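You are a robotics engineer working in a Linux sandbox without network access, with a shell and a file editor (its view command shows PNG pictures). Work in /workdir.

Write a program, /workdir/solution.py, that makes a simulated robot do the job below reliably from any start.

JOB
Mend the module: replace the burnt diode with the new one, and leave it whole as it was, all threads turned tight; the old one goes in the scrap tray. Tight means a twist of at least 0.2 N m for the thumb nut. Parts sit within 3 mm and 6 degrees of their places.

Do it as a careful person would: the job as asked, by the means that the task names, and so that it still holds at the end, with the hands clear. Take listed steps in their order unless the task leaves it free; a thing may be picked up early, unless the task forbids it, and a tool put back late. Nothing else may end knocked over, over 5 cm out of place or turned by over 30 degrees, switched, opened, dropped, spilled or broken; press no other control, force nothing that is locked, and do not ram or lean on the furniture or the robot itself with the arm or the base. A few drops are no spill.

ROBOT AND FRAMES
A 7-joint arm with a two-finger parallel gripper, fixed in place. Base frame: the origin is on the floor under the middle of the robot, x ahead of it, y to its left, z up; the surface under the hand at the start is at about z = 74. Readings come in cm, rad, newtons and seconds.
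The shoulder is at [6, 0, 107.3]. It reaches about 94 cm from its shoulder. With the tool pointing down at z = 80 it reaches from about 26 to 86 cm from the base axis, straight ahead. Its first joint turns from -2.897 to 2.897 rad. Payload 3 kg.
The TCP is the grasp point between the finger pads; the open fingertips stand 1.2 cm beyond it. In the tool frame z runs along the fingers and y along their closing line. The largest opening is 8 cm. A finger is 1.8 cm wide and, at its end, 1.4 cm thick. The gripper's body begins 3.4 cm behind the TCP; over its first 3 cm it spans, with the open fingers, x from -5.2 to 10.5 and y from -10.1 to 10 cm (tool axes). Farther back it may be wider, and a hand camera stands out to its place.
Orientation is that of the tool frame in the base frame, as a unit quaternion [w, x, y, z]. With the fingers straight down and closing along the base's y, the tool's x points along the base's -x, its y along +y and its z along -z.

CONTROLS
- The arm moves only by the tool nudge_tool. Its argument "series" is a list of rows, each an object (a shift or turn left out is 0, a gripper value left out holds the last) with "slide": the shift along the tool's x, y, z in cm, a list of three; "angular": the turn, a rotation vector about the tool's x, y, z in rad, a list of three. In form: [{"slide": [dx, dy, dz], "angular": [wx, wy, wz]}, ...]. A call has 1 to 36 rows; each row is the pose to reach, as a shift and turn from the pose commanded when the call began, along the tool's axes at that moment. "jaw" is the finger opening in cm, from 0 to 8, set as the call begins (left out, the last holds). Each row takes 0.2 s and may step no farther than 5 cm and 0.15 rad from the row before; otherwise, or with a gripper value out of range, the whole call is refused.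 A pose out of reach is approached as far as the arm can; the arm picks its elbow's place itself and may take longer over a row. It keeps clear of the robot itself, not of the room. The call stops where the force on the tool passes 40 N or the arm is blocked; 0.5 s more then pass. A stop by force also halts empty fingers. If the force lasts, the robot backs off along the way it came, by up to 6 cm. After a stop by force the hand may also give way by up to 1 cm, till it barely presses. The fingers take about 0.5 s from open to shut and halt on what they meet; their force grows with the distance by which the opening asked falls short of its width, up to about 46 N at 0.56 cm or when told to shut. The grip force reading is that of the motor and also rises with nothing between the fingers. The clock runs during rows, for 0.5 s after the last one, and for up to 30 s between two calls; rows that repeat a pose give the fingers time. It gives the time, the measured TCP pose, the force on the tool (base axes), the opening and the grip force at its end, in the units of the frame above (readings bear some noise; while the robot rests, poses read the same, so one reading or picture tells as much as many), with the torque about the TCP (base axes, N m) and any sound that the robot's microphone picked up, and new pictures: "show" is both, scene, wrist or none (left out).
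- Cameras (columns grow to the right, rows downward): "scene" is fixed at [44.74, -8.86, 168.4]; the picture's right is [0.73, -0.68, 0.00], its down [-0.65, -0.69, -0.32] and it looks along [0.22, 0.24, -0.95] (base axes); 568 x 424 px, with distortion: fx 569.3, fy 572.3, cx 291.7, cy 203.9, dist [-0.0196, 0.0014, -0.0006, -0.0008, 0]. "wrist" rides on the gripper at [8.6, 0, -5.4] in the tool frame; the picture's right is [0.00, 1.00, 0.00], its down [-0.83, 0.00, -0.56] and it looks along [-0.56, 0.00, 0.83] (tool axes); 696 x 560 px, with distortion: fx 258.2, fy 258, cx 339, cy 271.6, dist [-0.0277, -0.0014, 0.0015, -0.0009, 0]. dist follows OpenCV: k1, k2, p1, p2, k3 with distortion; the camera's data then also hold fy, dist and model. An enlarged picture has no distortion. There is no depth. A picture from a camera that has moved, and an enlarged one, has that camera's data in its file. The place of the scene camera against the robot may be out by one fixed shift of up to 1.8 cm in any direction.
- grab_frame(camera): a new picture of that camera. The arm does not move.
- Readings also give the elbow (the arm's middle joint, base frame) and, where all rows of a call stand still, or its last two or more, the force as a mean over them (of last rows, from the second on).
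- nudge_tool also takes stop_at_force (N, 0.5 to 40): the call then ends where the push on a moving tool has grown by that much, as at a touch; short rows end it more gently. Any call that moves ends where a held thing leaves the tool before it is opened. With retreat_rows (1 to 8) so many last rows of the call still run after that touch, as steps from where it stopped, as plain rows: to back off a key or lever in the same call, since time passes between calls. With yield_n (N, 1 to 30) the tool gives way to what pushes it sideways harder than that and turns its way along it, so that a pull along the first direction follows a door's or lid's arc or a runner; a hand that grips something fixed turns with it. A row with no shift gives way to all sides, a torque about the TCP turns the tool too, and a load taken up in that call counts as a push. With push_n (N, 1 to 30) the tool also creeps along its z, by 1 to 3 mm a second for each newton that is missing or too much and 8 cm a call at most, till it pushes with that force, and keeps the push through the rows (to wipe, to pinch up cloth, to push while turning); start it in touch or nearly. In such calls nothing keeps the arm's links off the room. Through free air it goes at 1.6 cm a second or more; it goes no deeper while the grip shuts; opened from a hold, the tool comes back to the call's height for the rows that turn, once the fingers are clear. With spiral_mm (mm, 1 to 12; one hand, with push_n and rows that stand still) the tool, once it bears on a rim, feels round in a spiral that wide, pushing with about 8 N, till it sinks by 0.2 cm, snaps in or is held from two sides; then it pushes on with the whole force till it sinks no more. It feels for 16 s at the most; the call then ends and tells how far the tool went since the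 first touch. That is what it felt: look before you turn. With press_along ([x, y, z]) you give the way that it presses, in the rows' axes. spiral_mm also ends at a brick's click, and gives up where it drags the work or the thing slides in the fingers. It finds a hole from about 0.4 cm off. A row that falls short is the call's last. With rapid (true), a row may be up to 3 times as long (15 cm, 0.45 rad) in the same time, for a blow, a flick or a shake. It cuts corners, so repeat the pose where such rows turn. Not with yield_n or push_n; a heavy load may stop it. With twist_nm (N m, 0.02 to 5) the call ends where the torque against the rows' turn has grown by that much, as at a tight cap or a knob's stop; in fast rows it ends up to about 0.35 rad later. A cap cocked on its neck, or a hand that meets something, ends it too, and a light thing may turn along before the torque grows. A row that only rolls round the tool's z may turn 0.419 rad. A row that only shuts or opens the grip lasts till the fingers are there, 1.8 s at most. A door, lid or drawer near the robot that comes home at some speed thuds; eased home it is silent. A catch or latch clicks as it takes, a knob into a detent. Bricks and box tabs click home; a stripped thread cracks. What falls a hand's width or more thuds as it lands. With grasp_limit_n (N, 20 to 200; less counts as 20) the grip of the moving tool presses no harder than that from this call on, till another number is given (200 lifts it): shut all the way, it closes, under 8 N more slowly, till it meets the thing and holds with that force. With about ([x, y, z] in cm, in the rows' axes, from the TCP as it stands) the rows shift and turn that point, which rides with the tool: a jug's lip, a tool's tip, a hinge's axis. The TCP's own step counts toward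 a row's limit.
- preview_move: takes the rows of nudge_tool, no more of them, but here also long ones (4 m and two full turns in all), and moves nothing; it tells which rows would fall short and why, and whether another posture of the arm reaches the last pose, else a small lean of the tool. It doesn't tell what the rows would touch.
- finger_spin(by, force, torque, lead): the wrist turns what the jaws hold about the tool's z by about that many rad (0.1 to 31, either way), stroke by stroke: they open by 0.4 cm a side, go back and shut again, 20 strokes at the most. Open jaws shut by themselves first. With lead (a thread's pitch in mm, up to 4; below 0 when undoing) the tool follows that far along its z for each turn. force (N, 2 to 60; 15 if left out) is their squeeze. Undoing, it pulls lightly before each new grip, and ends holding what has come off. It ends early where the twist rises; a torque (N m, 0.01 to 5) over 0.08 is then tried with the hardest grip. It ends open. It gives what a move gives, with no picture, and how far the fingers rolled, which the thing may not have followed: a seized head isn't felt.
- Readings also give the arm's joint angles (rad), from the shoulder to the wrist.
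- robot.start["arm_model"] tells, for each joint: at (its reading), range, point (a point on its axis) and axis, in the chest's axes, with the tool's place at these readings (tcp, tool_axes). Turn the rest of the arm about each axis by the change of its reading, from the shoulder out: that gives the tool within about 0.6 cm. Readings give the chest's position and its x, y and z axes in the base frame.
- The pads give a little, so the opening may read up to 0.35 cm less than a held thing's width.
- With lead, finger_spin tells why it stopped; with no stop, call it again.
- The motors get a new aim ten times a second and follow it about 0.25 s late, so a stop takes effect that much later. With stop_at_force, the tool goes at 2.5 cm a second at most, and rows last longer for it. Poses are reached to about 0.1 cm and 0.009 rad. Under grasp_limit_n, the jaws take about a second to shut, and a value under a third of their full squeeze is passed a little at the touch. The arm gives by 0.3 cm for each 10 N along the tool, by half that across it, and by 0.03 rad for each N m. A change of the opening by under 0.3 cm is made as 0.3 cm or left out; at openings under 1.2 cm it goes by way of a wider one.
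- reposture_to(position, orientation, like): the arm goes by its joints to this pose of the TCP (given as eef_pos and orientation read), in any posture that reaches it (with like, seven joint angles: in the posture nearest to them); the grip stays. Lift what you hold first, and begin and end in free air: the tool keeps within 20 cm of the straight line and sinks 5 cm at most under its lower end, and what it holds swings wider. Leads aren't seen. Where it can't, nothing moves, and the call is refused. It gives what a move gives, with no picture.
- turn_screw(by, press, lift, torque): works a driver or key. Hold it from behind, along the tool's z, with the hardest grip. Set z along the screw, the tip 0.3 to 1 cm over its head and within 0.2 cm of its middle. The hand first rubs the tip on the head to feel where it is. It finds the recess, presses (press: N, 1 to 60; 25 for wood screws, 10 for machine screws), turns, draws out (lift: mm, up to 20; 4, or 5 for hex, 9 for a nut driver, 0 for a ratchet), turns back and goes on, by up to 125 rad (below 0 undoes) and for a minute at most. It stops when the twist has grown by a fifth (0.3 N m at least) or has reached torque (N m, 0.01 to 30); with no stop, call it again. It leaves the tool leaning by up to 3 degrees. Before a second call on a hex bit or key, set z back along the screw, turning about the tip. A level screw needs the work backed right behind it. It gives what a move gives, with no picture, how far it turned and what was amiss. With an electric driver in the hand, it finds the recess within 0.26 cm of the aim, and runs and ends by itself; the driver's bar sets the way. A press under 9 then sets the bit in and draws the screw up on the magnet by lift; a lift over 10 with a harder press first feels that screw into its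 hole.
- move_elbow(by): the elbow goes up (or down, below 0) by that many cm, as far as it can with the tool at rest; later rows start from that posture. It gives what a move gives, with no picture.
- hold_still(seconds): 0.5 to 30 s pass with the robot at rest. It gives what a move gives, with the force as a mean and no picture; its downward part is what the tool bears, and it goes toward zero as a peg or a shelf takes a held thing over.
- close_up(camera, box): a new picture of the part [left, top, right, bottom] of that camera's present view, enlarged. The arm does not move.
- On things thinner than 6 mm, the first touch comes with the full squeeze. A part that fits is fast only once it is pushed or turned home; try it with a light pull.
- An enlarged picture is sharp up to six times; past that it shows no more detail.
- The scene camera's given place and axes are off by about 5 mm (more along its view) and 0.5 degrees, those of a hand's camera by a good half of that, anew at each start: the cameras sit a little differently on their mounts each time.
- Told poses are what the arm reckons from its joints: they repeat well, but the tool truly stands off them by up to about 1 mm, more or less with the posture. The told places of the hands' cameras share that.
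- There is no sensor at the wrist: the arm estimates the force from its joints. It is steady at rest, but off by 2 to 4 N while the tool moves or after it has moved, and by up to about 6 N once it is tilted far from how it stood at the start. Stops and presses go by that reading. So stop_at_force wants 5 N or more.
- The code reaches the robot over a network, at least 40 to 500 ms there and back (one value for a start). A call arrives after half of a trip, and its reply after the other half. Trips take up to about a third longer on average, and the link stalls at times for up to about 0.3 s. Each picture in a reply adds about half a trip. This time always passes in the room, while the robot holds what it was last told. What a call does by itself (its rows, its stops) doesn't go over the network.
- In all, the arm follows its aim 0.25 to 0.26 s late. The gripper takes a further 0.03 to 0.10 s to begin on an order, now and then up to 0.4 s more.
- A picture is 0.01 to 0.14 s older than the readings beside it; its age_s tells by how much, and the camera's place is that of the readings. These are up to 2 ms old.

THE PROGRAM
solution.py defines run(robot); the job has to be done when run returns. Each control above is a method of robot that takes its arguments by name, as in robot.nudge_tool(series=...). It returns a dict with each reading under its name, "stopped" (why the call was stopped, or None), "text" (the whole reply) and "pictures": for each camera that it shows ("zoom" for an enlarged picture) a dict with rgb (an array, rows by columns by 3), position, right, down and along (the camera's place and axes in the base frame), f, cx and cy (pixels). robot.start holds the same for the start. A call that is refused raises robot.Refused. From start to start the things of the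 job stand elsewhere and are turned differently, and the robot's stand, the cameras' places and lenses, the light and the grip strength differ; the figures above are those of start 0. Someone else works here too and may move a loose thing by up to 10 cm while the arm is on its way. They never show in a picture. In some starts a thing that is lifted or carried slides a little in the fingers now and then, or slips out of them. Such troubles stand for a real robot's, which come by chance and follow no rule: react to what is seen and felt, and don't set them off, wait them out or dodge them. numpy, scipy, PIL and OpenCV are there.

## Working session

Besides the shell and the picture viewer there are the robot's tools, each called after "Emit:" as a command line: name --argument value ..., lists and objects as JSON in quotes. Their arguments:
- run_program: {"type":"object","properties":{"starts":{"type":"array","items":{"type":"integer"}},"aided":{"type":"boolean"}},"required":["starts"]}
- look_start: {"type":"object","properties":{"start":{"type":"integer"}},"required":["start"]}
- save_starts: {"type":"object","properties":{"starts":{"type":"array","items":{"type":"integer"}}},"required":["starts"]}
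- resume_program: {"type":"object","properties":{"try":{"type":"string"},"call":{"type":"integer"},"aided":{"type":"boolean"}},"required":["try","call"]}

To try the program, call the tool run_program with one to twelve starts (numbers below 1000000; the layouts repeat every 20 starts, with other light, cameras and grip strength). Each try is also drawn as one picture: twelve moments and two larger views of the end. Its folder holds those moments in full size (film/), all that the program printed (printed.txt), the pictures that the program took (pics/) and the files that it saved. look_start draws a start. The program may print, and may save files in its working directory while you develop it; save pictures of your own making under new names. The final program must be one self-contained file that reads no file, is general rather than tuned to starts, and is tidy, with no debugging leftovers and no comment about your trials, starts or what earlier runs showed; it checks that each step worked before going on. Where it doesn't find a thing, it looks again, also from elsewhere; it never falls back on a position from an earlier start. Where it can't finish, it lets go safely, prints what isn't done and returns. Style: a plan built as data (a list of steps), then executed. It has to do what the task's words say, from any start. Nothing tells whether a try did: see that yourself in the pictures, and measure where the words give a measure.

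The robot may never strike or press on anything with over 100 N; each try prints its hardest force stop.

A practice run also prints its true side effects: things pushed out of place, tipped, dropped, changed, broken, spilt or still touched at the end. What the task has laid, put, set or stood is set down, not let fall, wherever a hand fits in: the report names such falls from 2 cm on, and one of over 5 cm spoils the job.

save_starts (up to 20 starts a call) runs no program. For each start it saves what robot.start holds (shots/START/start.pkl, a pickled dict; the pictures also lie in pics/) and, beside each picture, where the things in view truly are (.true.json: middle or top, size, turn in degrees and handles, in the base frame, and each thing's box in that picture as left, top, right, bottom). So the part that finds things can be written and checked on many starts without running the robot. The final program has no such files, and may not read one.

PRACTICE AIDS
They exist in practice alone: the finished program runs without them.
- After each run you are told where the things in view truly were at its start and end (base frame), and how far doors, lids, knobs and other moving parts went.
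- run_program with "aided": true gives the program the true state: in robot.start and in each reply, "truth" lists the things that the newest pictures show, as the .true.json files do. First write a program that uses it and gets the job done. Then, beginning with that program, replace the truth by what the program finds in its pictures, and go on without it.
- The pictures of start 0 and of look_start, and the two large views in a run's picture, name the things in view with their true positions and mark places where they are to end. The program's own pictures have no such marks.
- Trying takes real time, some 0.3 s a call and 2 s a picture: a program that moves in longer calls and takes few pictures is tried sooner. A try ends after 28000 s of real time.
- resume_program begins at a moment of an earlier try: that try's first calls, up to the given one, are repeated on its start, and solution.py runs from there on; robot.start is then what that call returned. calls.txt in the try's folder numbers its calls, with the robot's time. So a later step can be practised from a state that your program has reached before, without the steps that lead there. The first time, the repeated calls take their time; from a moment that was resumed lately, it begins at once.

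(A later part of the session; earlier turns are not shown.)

```bash
cd /workdir; cat src/a_geometry.py src/b_shapes.py
```

```text
"""Mend a solar module: swap the burnt diode in its box for a new one and close the box again.

Lengths are in cm, angles in rad. A pose is a 4 x 4 matrix. The module's frame has its origin on
the table under the middle of the box, x along the box and y towards the cable glands.
"""
import itertools
from dataclasses import dataclass
from functools import cached_property
from typing import NamedTuple

import cv2
import numpy as np
from scipy import ndimage
from scipy.spatial.transform import Rotation

# ---------------------------------------------------------------------------------------------
# Poses
# ---------------------------------------------------------------------------------------------

UP = np.array([0.0, 0.0, 1.0])
inverse = np.linalg.inv
length = np.linalg.norm


def pose(position=(0, 0, 0), turn=(0, 0, 0)):
    """The pose with this position and this rotation vector."""
    result = np.eye(4)
    result[:3, :3] = cv2.Rodrigues(np.array(turn, float))[0]
    result[:3, 3] = position
    return result


def poses(numbers):
    """Poses from rows of position and rotation vector."""
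    result = np.tile(np.eye(4), (len(numbers), 1, 1))
    result[:, :3, :3] = Rotation.from_rotvec(numbers[:, 3:]).as_matrix()
    result[:, :3, 3] = numbers[:, :3]
    return result


def level_poses(places):
    """Level poses from rows of x, y, z and yaw."""
    return poses(np.insert(places, [3, 3], 0.0, axis=1))


def shift(x=0.0, y=0.0, z=0.0):
    return pose((x, y, z))


def spin(angle):
    return pose(turn=(0, 0, angle))


def turn_about(point, turn):
    return pose(point, turn) @ shift(*np.negative(point))


def nudged(frame, change):
    """The frame shifted and turned along its own axes by six numbers."""
    return frame @ pose(change[:3], change[3:6])


def placed(frame, points):
    return np.asarray(points) @ frame[:3, :3].T + frame[:3, 3]


def carried(frames, points):
    """The same points placed by each of many poses."""
    return points @ frames[:, :3, :3].transpose(0, 2, 1) + frames[:, None, :3, 3]


def turn_of(frame):
    return Rotation.from_matrix(frame[:3, :3]).as_rotvec()


def yaw_of(frame):
    return np.arctan2(frame[1, 0], frame[0, 0])


def tilt_of(frame):
    return np.arccos(np.clip(frame[2, 2], -1, 1))


def stood_up(frame):
    return shift(*frame[:3, 3]) @ spin(yaw_of(frame))


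def gap(first, second):
    """Distance and angle between two poses."""
    between = inverse(first) @ second
    return length(between[:3, 3]), length(turn_of(between))


def wrapped(angle):
    return (angle + np.pi) % (2 * np.pi) - np.pi


def spaced(low, high, step):
    """Middles of the equal cells, each about one step long, that fill a stretch."""
    count = max(1, round((high - low) / step))
    return low + (np.arange(count) + 0.5) * (high - low) / count


def lattice(*axes):
    return np.stack(np.meshgrid(*axes, indexing="ij"), -1).reshape(-1, len(axes))


def block(size_x, size_y, bottom, top, x=0.0, y=0.0):
    """A box as its low and high corner."""
    return np.array([[x - size_x / 2, y - size_y / 2, bottom], [x + size_x / 2, y + size_y / 2, top]])


def grown(box, margin):
    return box + np.array([[-margin], [margin]])


def corners(box):
    return lattice(*box.T)


def surface(box, step):
    """Points on all faces of a box, edges included."""
    points = lattice(*[np.linspace(low, high, int(np.ceil((high - low) / step)) + 1) for low, high in box.T])
    return points[np.isclose(points[:, None], box).any((1, 2))]


# ---------------------------------------------------------------------------------------------
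# Shapes: edges to fit, coloured patches to search for, boxes that hide and obstruct
# ---------------------------------------------------------------------------------------------


def line(start, end, step, normal=UP, other_normal=None):
    """Edge samples: point, direction, and the normals of the two faces that meet there."""
    start, end = np.array(start, float), np.array(end, float)
    span = length(end - start)
    along = (end - start) / span
    other_normal = normal if other_normal is None else other_normal
    return [(start + along * s, along, normal, other_normal) for s in spaced(0, span, step)]


def outline(points, z, step, normal=UP):
    following = [*points[1:], points[0]]
    return [edge for a, b in zip(points, following) for edge in line((*a, z), (*b, z), step, normal)]


def rim(box, step):
    """The outline of a box's top face."""
    (x0, y0, _), (x1, y1, top) = box
    return outline([(x0, y0), (x1, y0), (x1, y1), (x0, y1)], top, step)


def ring(radius, z, count, x=0.0, y=0.0, facing=1.0, walled=False):
    """A level circle on a face that looks up or down, or at the end of a round wall."""
    edges = []
    for angle in spaced(0, 2 * np.pi, 2 * np.pi / count):
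        out = np.array([np.cos(angle), np.sin(angle), 0.0])
        edges.append(((x, y, z) + radius * out, np.cross(UP, out), facing * UP, out if walled else facing * UP))
    return edges


def post(radius, bottom, top, step, x=0.0, y=0.0):
    """Lines up a round wall. Their opposed normals mark them as seen only in outline."""
    edges = []
    for angle in spaced(0, 2 * np.pi, np.pi / 10):
        out = np.array([np.cos(angle), np.sin(angle), 0.0])
        edges += line((x, y, bottom) + radius * out, (x, y, top) + radius * out, step, out, -out)
    return edges


def box_edges(box, step):
    edges, axes = [], np.eye(3)
    for run in range(3):
        a, b = (run + 1) % 3, (run + 2) % 3
        for side_a, side_b in itertools.product((0, 1), repeat=2):
            ends = box.copy()
            ends[:, a], ends[:, b] = box[side_a, a], box[side_b, b]
            edges += line(*ends, step, axes[a] * (2 * side_a - 1), axes[b] * (2 * side_b - 1))
    return edges


def face(box, axis, side, step):
    """Points that cover one face of a box."""
    return lattice(*[[box[side, k]] if k == axis else spaced(*box[:, k], step) for k in range(3)])


def skin(box, step, colour, without=()):
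    """Patches on a box's faces: colour, points, normal and the area of each point."""
    patches = []
    for axis, side in itertools.product(range(3), (0, 1)):
        if (axis, side) not in without:
            points = face(box, axis, side, step)
            area = np.prod(np.delete(box[1] - box[0], axis))
            patches.append((colour, points, np.eye(3)[axis] * (2 * side - 1), area / len(points)))
    return patches


def sheet(box, step, colour, hole=None, weight=1.0):
    """A patch on a box's top face, less the part within a hole."""
    points = face(box, 2, 1, step)
    if hole is not None:
        points = points[((points < hole[0]) | (points > hole[1]))[:, :2].any(1)]
    return [(colour, points, UP, weight * step * step)]


def flat(lists):
    return list(itertools.chain.from_iterable(lists))


class Shape:
    def __init__(self, edges=(), patches=(), boxes=()):
        table = np.array(edges, float).reshape(-1, 4, 3)
        self.points, self.directions, self.normals = table[:, 0], table[:, 1], table[:, 2:]
        self.rounded = length(self.normals.sum(1), axis=1) < 1e-6
        self.patches = list(patches)
        self.boxes = list(boxes)
        steps = [length(self.points - np.roll(self.points, side, 0), axis=1, keepdims=True) for side in (-1, 1)]
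        self.spans = np.clip(np.minimum(*steps), 0.3, 1.6) * self.directions

    def shown(self, sights, some=slice(None)):
        """Which edge samples face a viewer who lies in these directions from them."""
        facing = np.maximum(*(np.einsum("...j,...j", sights, self.normals[some, side]) for side in (0, 1)))
        return np.where(self.rounded[some], facing < 0.16 * length(sights[..., :2], axis=-1), facing > 0.08)


def joined(parts):
    """One shape from (shape, pose) pairs that are square to each other."""
    edges = [np.concatenate([placed(frame, shape.points)[:, None], shape.directions[:, None] @ frame[:3, :3].T,
                             shape.normals @ frame[:3, :3].T], 1) for shape, frame in parts]
    boxes = [np.sort(placed(frame, box), 0) for shape, frame in parts for box in shape.boxes]
    return Shape(np.vstack(edges), boxes=boxes)


# ---------------------------------------------------------------------------------------------
# The things of the job. Each has its origin in the middle of its foot.
# ---------------------------------------------------------------------------------------------

TABLE = 74.0
FRAME = block(34, 24, 0, 2.0)
BACK_SHEET = block(32, 22, 0, 0.6)
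BOX_BASE = block(13.58, 5.58, 0.6, 2.17)
SOCKET_STRIP = block(8.22, 2.0, 0.6, 2.0)
STUDS = (-5.0, 5.0)
STUD_TOP = 6.3
SOCKETS = (-2.7, 0.0, 2.7)
DIODE_SEAT, LID_SEAT, SINK_SEAT, NUT_SEAT = 1.1, 2.2, 3.8, 5.4
NUT_FREE = 6.0
BOX_SPACE = block(15, 7, 0.6, 7.0)
THREAD_PITCH = 0.1
TRAY_FLOOR = 0.4
FINGER_PLAY = 1.3
ROLLED = tuple((turn, 0, 0) for turn in (0, np.pi / 2, -np.pi / 2, np.pi))


class Line(NamedTuple):
    """A way to shut the fingers on a thing: along its x axis, turned about its z and then about its x axis."""
    width: float
    height: float                               # of the point on its z axis that the line runs through
    angle: float = np.pi / 2
    roll: float = 0.0
    leans: float = np.pi                        # how far the hand may lean about the line
    slack: float = 0.6                          # how far the fingers may stay back


@dataclass(eq=False)
class Kind:
    """What things of one kind have in common."""
    shape: Shape
    colour: str                                 # by which it is spotted
    area: tuple                                 # least and most of that colour in view, cm^2
    bounds: np.ndarray
    solids: list = None                         # boxes that the hand keeps out of, if not the bounds
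    coloured: list = None                       # boxes that have its colour, if not the bounds
    details: Shape = Shape()                    # further edges, too faint to go by
    hollow: float = 0.0                         # how far things may reach into it from below
    middle: float = 0.0                         # height of the point that is gripped
    lines: tuple = ()                           # along which the fingers may shut on it
    rests: tuple = ((0, 0, 0),)                 # turns in which it may lie, upright first
    slants: tuple = ()                          # turns from which it settles into one of these when let go
    twins: tuple = (0.0,)                       # turns about its z axis that change nothing
    lookalikes: tuple = (np.eye(4),)            # moves after which it looks much the same
    on_pins: bool = False                       # upright, it tips about its x axis at a touch

    @property
    def body(self):
        """The box round its solid parts."""
        return np.array([np.min(self.shape.boxes, (0, 1)), np.max(self.shape.boxes, (0, 1))])

    def opening(self, holds):
        """For tool poses in its frame, the openings at which the fingers pass over it."""
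        widths = np.minimum(np.abs(holds[..., :3, 1]) @ np.ptp(self.bounds, axis=0), max(self.lines).width)
        return np.round(widths, 1) + FINGER_PLAY

    def resting(self, turn):
        """Its pose when it lies so turned, centred on the origin of a level surface."""
        turned = pose(turn=turn)
        points = placed(turned, corners(self.bounds))
        return shift(*-placed(turned, (0, 0, self.middle))[:2], -points[:, 2].min()) @ turned


def walls(outer, inner):
    """The four boxes between two outlines."""
    (wide, deep, top), (in_x, in_y, _) = outer[1], inner[1]
    return flat((block(wide - in_x, 2 * deep, 0, top, x=side * (wide + in_x) / 2),
                 block(2 * wide, deep - in_y, 0, top, y=side * (deep + in_y) / 2)) for side in (-1, 1))


def module_kind():
    edges = (box_edges(FRAME, 1.5) + rim(block(32, 22, 0, 2.0), 1.5) + box_edges(BOX_BASE, 0.3) + rim(SOCKET_STRIP, 0.4)
             + flat(ring(0.2, STUD_TOP, 20, x) + post(0.29, 5.5, 6.15, 0.07, x) for x in STUDS))
    patches = (sheet(block(32, 22, 0, 1.0), 2.0, "pale", hole=block(20, 13, 0, 1))
               + sheet(block(12, 4, 0, 2.2), 1.0, "dark", hole=block(4, 5, 0, 1), weight=5)
               + sheet(block(40, 30, 0, 0), 1.5, "table", hole=block(36, 26, 0, 1)))
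    glands = block(7, 1.6, 0.6, 2.1, y=3.6)
    solids = [BACK_SHEET, BOX_BASE, glands, *walls(FRAME, BACK_SHEET),
              *(block(wide, wide, 0.6, top, x) for x in STUDS for wide, top in ((1.2, SINK_SEAT), (0.7, STUD_TOP)))]
    details = (flat(rim(block(32, 22, 0, top), 1.5) for top in (0.6, 1.3)) + rim(block(33, 23, 0, 2.0), 1.5)
               + flat(rim(block(13.1, 5.1, 0, top), 0.3) for top in (1.0, 2.17)))
    return Kind(Shape(edges, patches), "dark", (12, 220), FRAME, solids, [BOX_BASE, glands], Shape(details))


def lid_kind():
    body = block(13.58, 5.58, 0, 3.2)
    edges = (box_edges(body, 0.25) + outline([(-2.0, -1.64), (2.0, -1.64), (0, 1.78)], 3.2, 0.15)
             + flat(ring(0.38, 3.2, 16, x) for x in STUDS))
    sign = np.array([(x, y, 3.2) for x, y in ((-1.4, -1.35), (1.4, -1.35), (-0.9, -0.8), (0.9, -0.8), (-0.15, 1.1))])
    patches = (skin(body, 1.0, "dark", without=[(2, 1)]) + sheet(body, 0.8, "dark", hole=block(4.2, 3.8, 0, 1))
               + [("gold", sign, UP, 3.0), ("dark", sign[:4] * (1, -1, 1), UP, 3.0)])
    return Kind(Shape(edges, patches, [body]), "dark", (35, 160), body,
                hollow=3.0, middle=2.0, lines=(Line(5.6, 2.0, leans=0.35),), lookalikes=(np.eye(4), spin(np.pi)))


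def sink_kind():
    plate, comb = block(12, 3, 0, 0.3), block(8, 3, 0.3, 1.2)
    fins = [block(8, 0.2, 0.3, 1.2, y=0.56 * k) for k in np.arange(6) - 2.5]
    edges = (box_edges(plate, 0.15) + flat(ring(0.38, 0.3, 24, x) for x in STUDS)
             + flat(rim(fin, 0.5) for fin in fins)
             + flat(line((x, y, 0.3), (x, y, 1.2), 0.3, (np.sign(x), 0, 0))
                    for fin in fins for x, y in lattice(*fin.T[:2])))
    patches = sheet(plate, 0.6, "metal", hole=comb) + skin(comb, 0.6, "metal")
    lines = [Line(width, 0.6, roll=roll, leans=0.35) for width, roll in ((3.0, 0), (1.2, np.pi / 2), (1.2, -np.pi / 2))]
    return Kind(Shape(edges, patches, [plate, *fins]), "metal", (14, 70), block(12, 3, 0, 1.2), middle=0.6, lines=lines,
                rests=ROLLED, slants=((1.15, 0, 0), (-1.15, 0, 0)), twins=(0.0, np.pi),
                lookalikes=(np.eye(4), turn_about((0, 0, 0.6), (np.pi, 0, 0))))


def nut_kind():
    """A knurled wheel on a narrow collar."""
    edges = (post(1.32, 0.6, 1.4, 0.2) + ring(1.32, 1.5, 60, walled=True) + ring(0.32, 1.5, 24)
             + ring(1.32, 0.5, 60, facing=-1, walled=True) + post(0.8, 0.05, 0.45, 0.2)
             + ring(0.8, 0, 48, facing=-1, walled=True) + ring(0.32, 0, 24, facing=-1))
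    grid = lattice(spaced(-1.3, 1.3, 0.3), spaced(-1.3, 1.3, 0.3), [0.0])
    radii = length(grid, axis=1)
    patches = [("gold", grid[(radii > inner) & (radii < outer)] + z * UP, facing * UP, 0.09)
               for inner, outer, z, facing in ((0.43, 1.27, 1.5, 1), (0.8, 1.27, 0.5, -1), (0.43, 0.8, 0, -1))]
    for point, _, _, out in ring(1.28, 0, 12, walled=True):
        patches.append(("gold", point + np.outer(spaced(0.5, 1.5, 0.33), UP), out, 0.22))
    shape = Shape(edges, patches, [block(1.86, 1.86, 0.5, 1.5), block(1.1, 1.1, 0, 0.5)])
    return Kind(shape, "gold", (1.5, 10), block(2.64, 2.64, 0, 1.5), middle=0.75, lines=(Line(2.62, 0.75, 0.0),),
                rests=ROLLED, slants=((0.45, 0, 0), (-0.45, 0, 0)), twins=tuple(np.arange(12) * np.pi / 6),
                lookalikes=(np.eye(4), *(turn_about(z * UP, (np.pi, 0, 0)) for z in (0.75, 1.0))))


def plain_nut(frame):
    """Of a nut's many like poses, the one with its x axis level."""
    return shift(*frame[:3, 3]) @ spin(np.arctan2(frame[0, 2], -frame[1, 2])) @ pose(turn=(tilt_of(frame), 0, 0))


def diode_kind(colour):
    """The stripe is at the +x end."""
    body, rest, stripe = block(1.78, 1.18, 0.91, 2.69), block(1.4, 1.2, 0.9, 2.7, -0.2), block(0.4, 1.2, 0.9, 2.7, 0.7)
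    border = [edge for edge in box_edges(stripe, 0.12) if abs(edge[0][0] - 0.5) < 1e-6]
    sides = [(point, along, *[other if abs(normal[0]) else normal] * 2) for point, along, normal, other in border]
    edges = box_edges(body, 0.1) + sides + flat(post(0.15, 0.15, 0.85, 0.07, x) for x in (-0.45, 0.45))
    patches = skin(rest, 0.3, colour, without=[(0, 1)]) + skin(stripe, 0.2, "stripe", without=[(0, 0)])
    quarter = np.pi / 2
    lines = [Line(1.2, 2.0), Line(1.8, 1.6, 0.0), *(Line(2.7, 1.35, roll=roll, leans=0.1, slack=0.15)
                                                    for roll in (quarter, -quarter))]
    lookalikes = [turn_about(body.mean(0), (0, k * quarter, 0)) @ spin(turn) for k in range(4) for turn in (0, np.pi)]
    return Kind(Shape(edges, patches, [body]), colour, (0.8, 7), block(1.8, 1.2, 0, 2.7),
                middle=2.0, lines=lines, lookalikes=lookalikes, on_pins=True,
                slants=((2.8, 0, 0), (-2.8, 0, 0), (0, 1.95, 0), (0, -1.95, 0)),
                rests=(*ROLLED, (0, quarter, 0), (0, -quarter, 0)))


def tray_kind():
    outer, floor = block(11, 9, 0, 2.8), block(10, 8, 0, TRAY_FLOOR)
    patches = skin(outer, 0.7, "gold") + flat(sheet(block(15, 13, 0, z), 0.7, "not gold", outer, 0.3) for z in (0, 2.8))
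    return Kind(Shape(patches=patches), "gold", (40, 200), outer, [floor, *walls(outer, floor)])


def holder_kind():
    body = block(6, 5, 0, 1.6)
    return Kind(Shape(patches=skin(body, 0.5, "blue")), "blue", (12, 70), body)


def leaflet_kind():
    """A card that leans back from its foot line, the x axis."""
    slope = np.array([0.0, 0.5, 1.0])
    normal = np.array([0.0, -0.89, 0.45])

    def on_card(xs, heights):
        return np.array([(x, 0, 0) + slope * height for x in xs for height in heights])

    across, up = np.linspace(-20, 20, 21), np.linspace(1, 12, 6)
    patches = [("pale", on_card(across, (0.5, 1.5)), normal, 1.0),
               ("table", lattice(across, (-1.0, -2.0), [0.0]), UP, 1.0),
               ("pale", on_card((-20.4, -19.5, 19.5, 20.4), up), normal, 1.0),
               ("table", on_card((-22.8, -21.8, 21.8, 22.8), up[:3]), normal, 2.0)]
    steps = [block(45, 21 - y, 0, min(2 * (y + 3), 27), y=(21 + y) / 2) for y in np.arange(-1.5, 12, 1.5)]
    return Kind(Shape(patches=patches), "pale", (0, 0), block(42, 19.3, 0, 26.5, y=9.65), steps)


MODULE, LID, SINK, NUT = module_kind(), lid_kind(), sink_kind(), nut_kind()
DIODE, BURNT_DIODE = diode_kind("dark"), diode_kind("scorched")
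TRAY, HOLDER, LEAFLET = tray_kind(), holder_kind(), leaflet_kind()
```

```bash
cd /workdir; cat src/d_arm.py; cat dev/wrap.py; cat dev/mk.sh dev/e11.py dev/show.sh
```

```text
# ---------------------------------------------------------------------------------------------
# The arm. A stance is a tool pose as six numbers: position, heading (where the wrist camera
# faces, seen from above) and lean (a turn about the base's x and y).
# ---------------------------------------------------------------------------------------------

SHOULDER = np.array([6.0, 0.0, 107.3])
UPPER_ARM, FOREARM, WRIST_ASIDE, WRIST_BEHIND = 32.6, 39.3, 8.8, 20.7
LEAST_BEND, ROLL_MIDDLE, ROLL_PLAY = -0.2, -0.785, 2.55
EASY_STRETCH = 64.0                             # up to which the elbow can swing to give any roll
DOWNWARD = np.diag([-1.0, 1.0, -1.0, 1.0])
TOUCH = 6.0


class Trouble(Exception):
    """Something did not go as it should."""


def tool_at(stance):
    return pose(stance[:3], (*stance[4:], 0)) @ spin(stance[3]) @ DOWNWARD


def stance_of(tool):
    lean = np.cross(-UP, tool[:3, 2]) / np.sinc(lean_of(tool) / np.pi)
    return np.array([*tool[:3, 3], yaw_of(pose(turn=-lean) @ tool @ DOWNWARD), *lean[:2]])


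def lean_of(tools):
    return np.arccos(np.clip(-tools[..., 2, 2], -1, 1))


def upward(tools):
    """The steepest way up that keeps the fingers in their planes."""
    way = UP - tools[..., :3, 1] * tools[..., 2:3, 1]
    return way / length(way, axis=-1, keepdims=True)


def bearing(point):
    return np.arctan2(point[1] - SHOULDER[1], point[0] - SHOULDER[0])


def posture(tools):
    """For tool poses: the distance from shoulder to wrist, the wrist's bend, its roll from mid-range."""
    out = tools[..., :3, 3] - WRIST_BEHIND * tools[..., :3, 2] - SHOULDER
    x, y, z = np.einsum("...ij,...i->j...", tools[..., :3, :3], out)
    aside = np.hypot(x, y) - WRIST_ASIDE
    stretch = np.hypot(aside, z)
    at_wrist = np.arccos(np.clip((stretch ** 2 + FOREARM ** 2 - UPPER_ARM ** 2) / (2 * stretch * FOREARM), -1, 1))
    return stretch, np.arctan2(aside, z) - at_wrist, wrapped(np.arctan2(y, -x) - ROLL_MIDDLE)


def reachable(tools, spare=0.15):
    stretch, bend, roll = posture(tools)
    longest = np.where(np.abs(roll) < ROLL_PLAY, UPPER_ARM + FOREARM - spare, EASY_STRETCH)
    return (stretch > 30) & (stretch < longest) & (bend > LEAST_BEND)


def upright_tool(position, roll):
    """The tool pointing straight down, with the last joint so far from mid-range."""
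    return tool_at([*position, bearing(position) - ROLL_MIDDLE - roll, 0, 0])


def finger_boxes(opening):
    parts = ((1.8, 0.0, 1.4, -1.2, 1.2), (2.0, 0.3, 2.4, -2.4, -1.2), (2.2, 0.0, 3.6, -3.7, -2.4))
    return [block(wide, outer - inner, back, front, y=side * (opening + inner + outer) / 2)
            for wide, inner, outer, back, front in parts for side in (-1, 1)]


PALM = block(6.6, 20.2, -12, -3.5)
HAND_BOXES = [PALM, block(10.4, 14, -12, -4.5), block(7.7, 9, -12, -3.5, x=3.85), block(4, 9, -12, -4.4, x=7),
              block(4, 9, -12, -5.6, x=8.6)]
WRIST = block(13, 13, -32, -12)
HAND_CORNERS = np.vstack([corners(box) for box in (*HAND_BOXES, WRIST)])
HAND_POINTS = np.vstack([surface(box, 3.0) for box in (*HAND_BOXES, WRIST)]
                        + [surface(box * (1, 1, 0) + (0, 0, box[1, 2]), 1.2) for box in HAND_BOXES])


def hand_points(opening):
    return np.vstack([HAND_POINTS, *(surface(box, 0.8) for box in finger_boxes(opening))])


def eased(stances, step):
    """Tool poses, one for each row, that run along a line of stances and start and end gently."""
    changes = np.diff(stances, axis=0)
    rows = np.maximum(length(changes[:, :3], axis=1) / step,
                      (np.abs(changes[:, 3]) + length(changes[:, 4:], axis=1)) / 0.14)
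    marks = np.concatenate([[0], np.cumsum(rows + 1e-6)])
    count = int(np.ceil(min(marks[-1] + 2, 3 * marks[-1])))
    paces = np.minimum(np.minimum(np.arange(1, count + 1), np.arange(count, 0, -1)), 3)
    times = np.cumsum(paces) / paces.sum() * marks[-1]
    return [tool_at(stance) for stance in np.transpose([np.interp(times, marks, numbers) for numbers in stances.T])]


class Arm:
    """Moves the tool to absolute poses. Keeps the measured pose (frame) and the commanded one (aim)."""

    def __init__(self, robot):
        self.robot = robot
        self.carrying = self.halted = False
        self._read(robot.start)
        self.aim = self.frame

    def _read(self, reply):
        w, x, y, z = reply["orientation"]
        self.frame = pose(reply["eef_pos"], Rotation.from_quat((x, y, z, w)).as_rotvec())
        self.opening = reply["grip_width"]
        self.load = -reply["wrist_force"][2]
        self.roll = reply["joint angles"][6] - ROLL_MIDDLE

    def _order(self, control, aim=None, **arguments):
        """One call, after which the commanded pose is this aim, or else wherever the tool has got to."""
        reply = control(**arguments)
        self._read(reply)
        self.halted = aim is None or bool(reply["stopped"]) or np.greater(gap(aim, self.frame), (0.8, 0.08)).any()
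        self.aim = self.frame if self.halted else aim
        if self.carrying and (self.opening < 0.5 or "left the tool" in (reply["stopped"] or "")):
            self.carrying = False
            raise Trouble("it slipped out of the fingers")
        return reply

    def _send(self, steps, **options):
        """One call with rows given as (shift, turn) from the commanded pose."""
        series = [{"slide": list(map(float, slide)), "angular": list(map(float, turn))} for slide, turn in steps]
        return self._order(self.robot.nudge_tool, self.aim @ pose(*steps[-1]), series=series, **options)

    def follow(self, tools, **options):
        """Run through tool poses. Tells whether the last one was reached without a stop."""
        while tools:
            steps = [(step[:3, 3], turn_of(step)) for step in inverse(self.aim) @ tools[:36]]
            steps = list(itertools.takewhile(lambda step: length(step[1]) < 2.9, steps))
            self._send(steps, **options)
            if self.halted:
                return False
            tools = tools[len(steps):]
        return True

    def trim(self):
        """In free air: let the commanded pose, which is only reckoned, drift towards the measured one."""
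        miss = inverse(self.aim) @ self.frame
        slide = miss[:3, 3] - 0.7 * np.clip(miss[:3, 3], -0.12, 0.12)
        self.aim = self.aim @ pose(slide, 0.3 * turn_of(miss))

    def line_to(self, target):
        """The stances here and at a target, with the turn between them inside the last joint's range."""
        start, end = stance_of(self.aim), stance_of(target)
        turn = wrapped(bearing(end) - bearing(start)) - (posture(target)[2] - self.roll)
        if max(gap(self.aim, target) * np.array([0.02, 1])) < 0.2:
            turn = 0.0
        end[3] = start[3] + turn + wrapped(end[3] - start[3] - turn)
        return np.array([start, end])

    def move(self, target, step=1.5):
        if max(gap(self.aim, target)) > 0.002 and not self.follow(eased(self.line_to(target), step) + [target]):
            raise Trouble("the arm was held up")

    def feel(self, way, careful=0.6):
        """Shift by a vector, slowly on its last part, until something is touched. Tells whether it was."""
        start, span = self.aim, length(way)
        quick = max(span - careful, 0.0)
        marks = [*np.linspace(0, quick, int(np.ceil(quick / 0.45)) + 1)[1:],
                 *np.linspace(quick, span, int(np.ceil((span - quick) / 0.15)) + 1)[1:]]
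        if self.follow([shift(*way * mark / span) @ start for mark in marks], stop_at_force=TOUCH):
            return False
        self.aim = shift(*way * ((self.frame - start)[:3, 3] @ way) / span ** 2) @ start
        return True

    def feel_down(self, target, beyond=0.0, up=UP):
        """Sink to a pose, and so far beyond it, until something is touched. Gives the height left over it."""
        self.move(shift(*up * (up @ (self.aim - target)[:3, 3])) @ target)
        for _ in range(3):
            before = up @ (self.aim - target)[:3, 3]
            touched = self.feel(-up * (before + beyond), 0.6 + beyond)
            height = up @ (self.frame - target)[:3, 3]
            if not touched or height < 0.15 or height > before - 0.1:
                break
        return height

    def press_down(self, **options):
        """Push straight down, whichever way the tool leans."""
        along = (-self.frame[2, :3]).tolist()
        self._order(self.robot.nudge_tool, series=[{}] * 10, press_along=along, **options)

    def set_jaw(self, opening):
        self.carrying = False
        self._send([(np.zeros(3), np.zeros(3))] * 2, jaw=opening)
        if opening > 0:
            self.trim()

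    def stroke(self, angle, point, opening):
        """Set the fingers, then roll about the tool's z while shifting to a point."""
        count, way = int(np.ceil(abs(angle) / 0.4)), placed(inverse(self.aim), point)
        self._send([(way * share, (0, 0, angle * share)) for share in np.arange(count + 1) / count], jaw=opening)
        if self.halted:
            raise Trouble("the fingers were held up as they turned")

    def spin_fingers(self, **arguments):
        return self._order(self.robot.finger_spin, **arguments)["text"]




# ======================= development wrapper =======================
import sys as _sys, time as _time, pickle as _pickle, traceback as _tb
np.set_printoptions(precision=2, suppress=True, linewidth=220)
_LOG=[]; _S=dict(clock=0,truth={},pics=0,calls=[],short=[],job=None,n=0)
def log(*a): _LOG.append(f"[{_S['clock']:6.1f} #{_S['n']}] "+' '.join(str(x) for x in a))
def print(*a):
    log('>>>>',*a)
    if str(a[0]).startswith(('  trouble','Not done','The module','CRASH','END')): _S['short'].append(f"{_S['clock']:.0f}s {_S.get('step','')}: "+' '.join(map(str,a)))
    else: _S['step']=str(a[0])[:28]
def _who(k=2):
    f=_sys._getframe(k); out=[]
    while f and len(out)<3:
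        if f.f_code.co_name[0]!='<': out.append(f.f_code.co_name)
        f=f.f_back
    return '<'.join(out)
def _six(T): return np.r_[T[:3,3],np.degrees(turn_of(T))]
_fp=fit_pose
def fit_pose(views,shape,guess,spread,hiders=(),pivot=None):
    t=_time.process_time(); T,s=_fp(views,shape,guess,spread,hiders,pivot)
    P=shift(*guess[:3,3]) if pivot is None else pivot
    log('fit',_who(),'pic',[getattr(v,'no',None) for v in views],f'share {s:.2f} change',_six(inverse(P)@T@inverse(guess)@P),f'{_time.process_time()-t:.1f}s'); return T,s
_sc=search_colours
def search_colours(views,shape,place,spread,lying=np.eye(4),trials=1000):
    T,s=_sc(views,shape,place,spread,lying,trials)
    if s>0.3: log('   colours',_who(),[getattr(v,'no',None) for v in views],f'{s:.2f}',_six(T))
    return T,s
_vi=View.__init__
def _vinit(self,picture,*a,**k): _vi(self,picture,*a,**k); self.no=picture.get('no')
View.__init__=_vinit
_NAMES={'module':'upturned module','lid':'diode box lid','first nut':'thumb nut','second nut':'thumb nut','new diode':'diode','holder':'diode holder'}
_put=Thing.put
def _tput(self,frame,base=None):
    _put(self,frame,base); c=placed(frame,(0,0,3.15) if self.name=='module' else self.kind.bounds.mean(0))
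    ts=_S['truth'].get(_NAMES.get(self.name,self.name),[]); out=''
    if ts:
        t=min(ts,key=lambda t:length(c-t['centre'])); out=f"err {c-t['centre']} yaw {np.degrees(wrapped(yaw_of(frame)-np.radians(t['yaw']))):.1f} tilt {t['tilt']}"
    log('  put',self.name,_who(),'hand' if base is not None else '',_six(frame),out)
Thing.put=_tput
class _Rec:
    def __init__(s,r):
        s.r=r; s.Refused=r.Refused; s.start=r.start; s.note('start',{},r.start)
    def note(s,name,kw,rep):
        _S['clock']=rep.get('clock',_S['clock'])
        for cam,p in rep.get('pictures',{}).items(): p['no']=_S['pics']; _S['pics']+=1
        if rep.get('truth'):
            _S['truth']={}
            for t in rep['truth']:
                if 'centre' in t: _S['truth'].setdefault(t['name'],[]).append(t)
        _S['calls'].append((name,kw,{**rep,'pictures':{c:{k:v for k,v in p.items() if k!='rgb'} for c,p in rep.get('pictures',{}).items()}}))
        if name not in('start','grab_frame','close_up'):
            extra=rep['text'].split('chest axes')[-1].split('\n',1)[1:]
            extra=[l for l in ''.join(extra).split('\n') if l and not l.startswith('stops so far')]
            log('    ',name[:6],_who(5),len(kw.get('series',[])),{k:v for k,v in kw.items() if k!='series'},np.array(rep['eef_pos']),'F',rep['wrist_force'],'w',rep['grip_width'],rep['finger_force'],'q7',rep['joint angles'][6],*[e[:110] for e in extra])
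            _S['last']=len(_LOG)-1
    def __getattr__(s,name):
        def call(**kw):
            _S['n']+=1
            if _S['n']>1500: raise SystemError('too many calls')
            rep=getattr(s.r,name)(**kw); s.note(name,kw,rep); return rep
        return call
_ord=Arm._order
def _order(self,control,aim=None,**k):
    r=_ord(self,control,aim,**k)
    if aim is not None and length((self.frame-aim)[:3,3])>0.17: _LOG[_S['last']]+=f" MISS {(self.frame-aim)[:3,3]}"
    return r
Arm._order=_order
_ji=Job.__init__
def _jinit(self,robot): _ji(self,robot); _S['job']=self
Job.__init__=_jinit
class _Again:
    """recorded replies up to a call, then the live robot"""
    def __init__(s,r,run,upto):
        import glob
        s.r=r; s.Refused=r.Refused; s.calls=_pickle.load(open(f'/workdir/runs/{run}/calls.pkl','rb')); s.P=sorted(glob.glob(f'/workdir/runs/{run}/pics/*.png')); s.n=0; s.upto=upto
        s.start=s.full(s.calls[0][2])
    def full(s,rep):
        return {**rep,'pictures':{c:{**p,'rgb':cv2.imread(s.P[p['no']])[...,::-1].copy()} for c,p in rep.get('pictures',{}).items()}}
    def __getattr__(s,name):
        def call(**kw):
            if s.n>=s.upto: return getattr(s.r,name)(**kw)
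            s.n+=1; nm,_,rep=s.calls[s.n]; assert nm==name,(s.n,nm,name); return s.full(rep)
        return call
_run=run
def run(robot,folder='.'):
    if robot.start.get('clock',0)>2: robot=_Again(robot,*eval(open('/workdir/dev/resume.txt').read()))
    try: _run(_Rec(robot))
    except BaseException: print('CRASH',_tb.format_exc()[-900:])
    finally:
        j=_S['job']
        if j: log('mounting',_six(j.eyes.mounting),j.eyes.white)
        print('END',f'cpu {_time.process_time():.0f}s')
        open(folder+'/log.txt','w').write('\n'.join(_LOG)+'\n'); _pickle.dump(_S['calls'],open(folder+'/calls.pkl','wb'))
        _sys.stdout.write('\n'.join(_S['short'])[-2200:]+'\n')
#!/bin/bash
cd /workdir; cat src/*.py $1 dev/wrap.py > solution.py; python -c "import ast;ast.parse(open('solution.py').read())"

# ---- practice only: lets carried things fall
import os as _os, pickle as _pk
_D=dict(rows=None,rng=None,plan=None)
_follow=Arm.follow
def _dfollow(self,tools,**options):
    if self.carrying and _D['rows'] is not None and not options:
        if _D['rows']<len(tools):
            k=_D['rows']; _D['rows']=None
            if k: _follow(self,tools[:k])
            self.carrying=False; log('!!!! DROP',_S['job'].bench.held.name,self.frame[:3,3])
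            _follow(self,[self.aim]*2,jaw=min(8,self.opening+1.5)); _follow(self,tools[k:k+2]); raise Trouble('induced drop')
        _D['rows']-=len(tools)
    return _follow(self,tools,**options)
Arm.follow=_dfollow
_carry=carry_out
def carry_out(job,step,troubles):
    if _D['plan'] is None:
        r=np.random.default_rng(int(abs(job.arm.frame[0,3]*1000+job.eyes.white['wrist'][0]*100)))
        steps=[s.words for s in PLAN if s.thing and s.action is not Job.locate]
        _D['plan']={w:int(r.integers(4,26)) for w in r.choice(steps,3,replace=False)}
        print('END plan',{k[:22]:v for k,v in _D['plan'].items()})
    _D['rows']=_D['plan'].get(step.words)
    return _carry(job,step,troubles)
#!/bin/bash
# show.sh folder from to n
sed -n "/$2/,/$3/p" $( [ -d runs/$1 ] && echo runs/$1 || echo dev/fk/$1 )/log.txt | sed 's/nudge_ _send<//; s/follow<//; s/<attempt//; s/the force on the tool changed by as much as was asked.*/touch/; s/  */ /g' | cut -c1-${5:-200} | awk '/fit check_in_hand/{c++; if(c%3!=1 && SH=="") next} {print}' SH=$SH | head -${4:-80}
```

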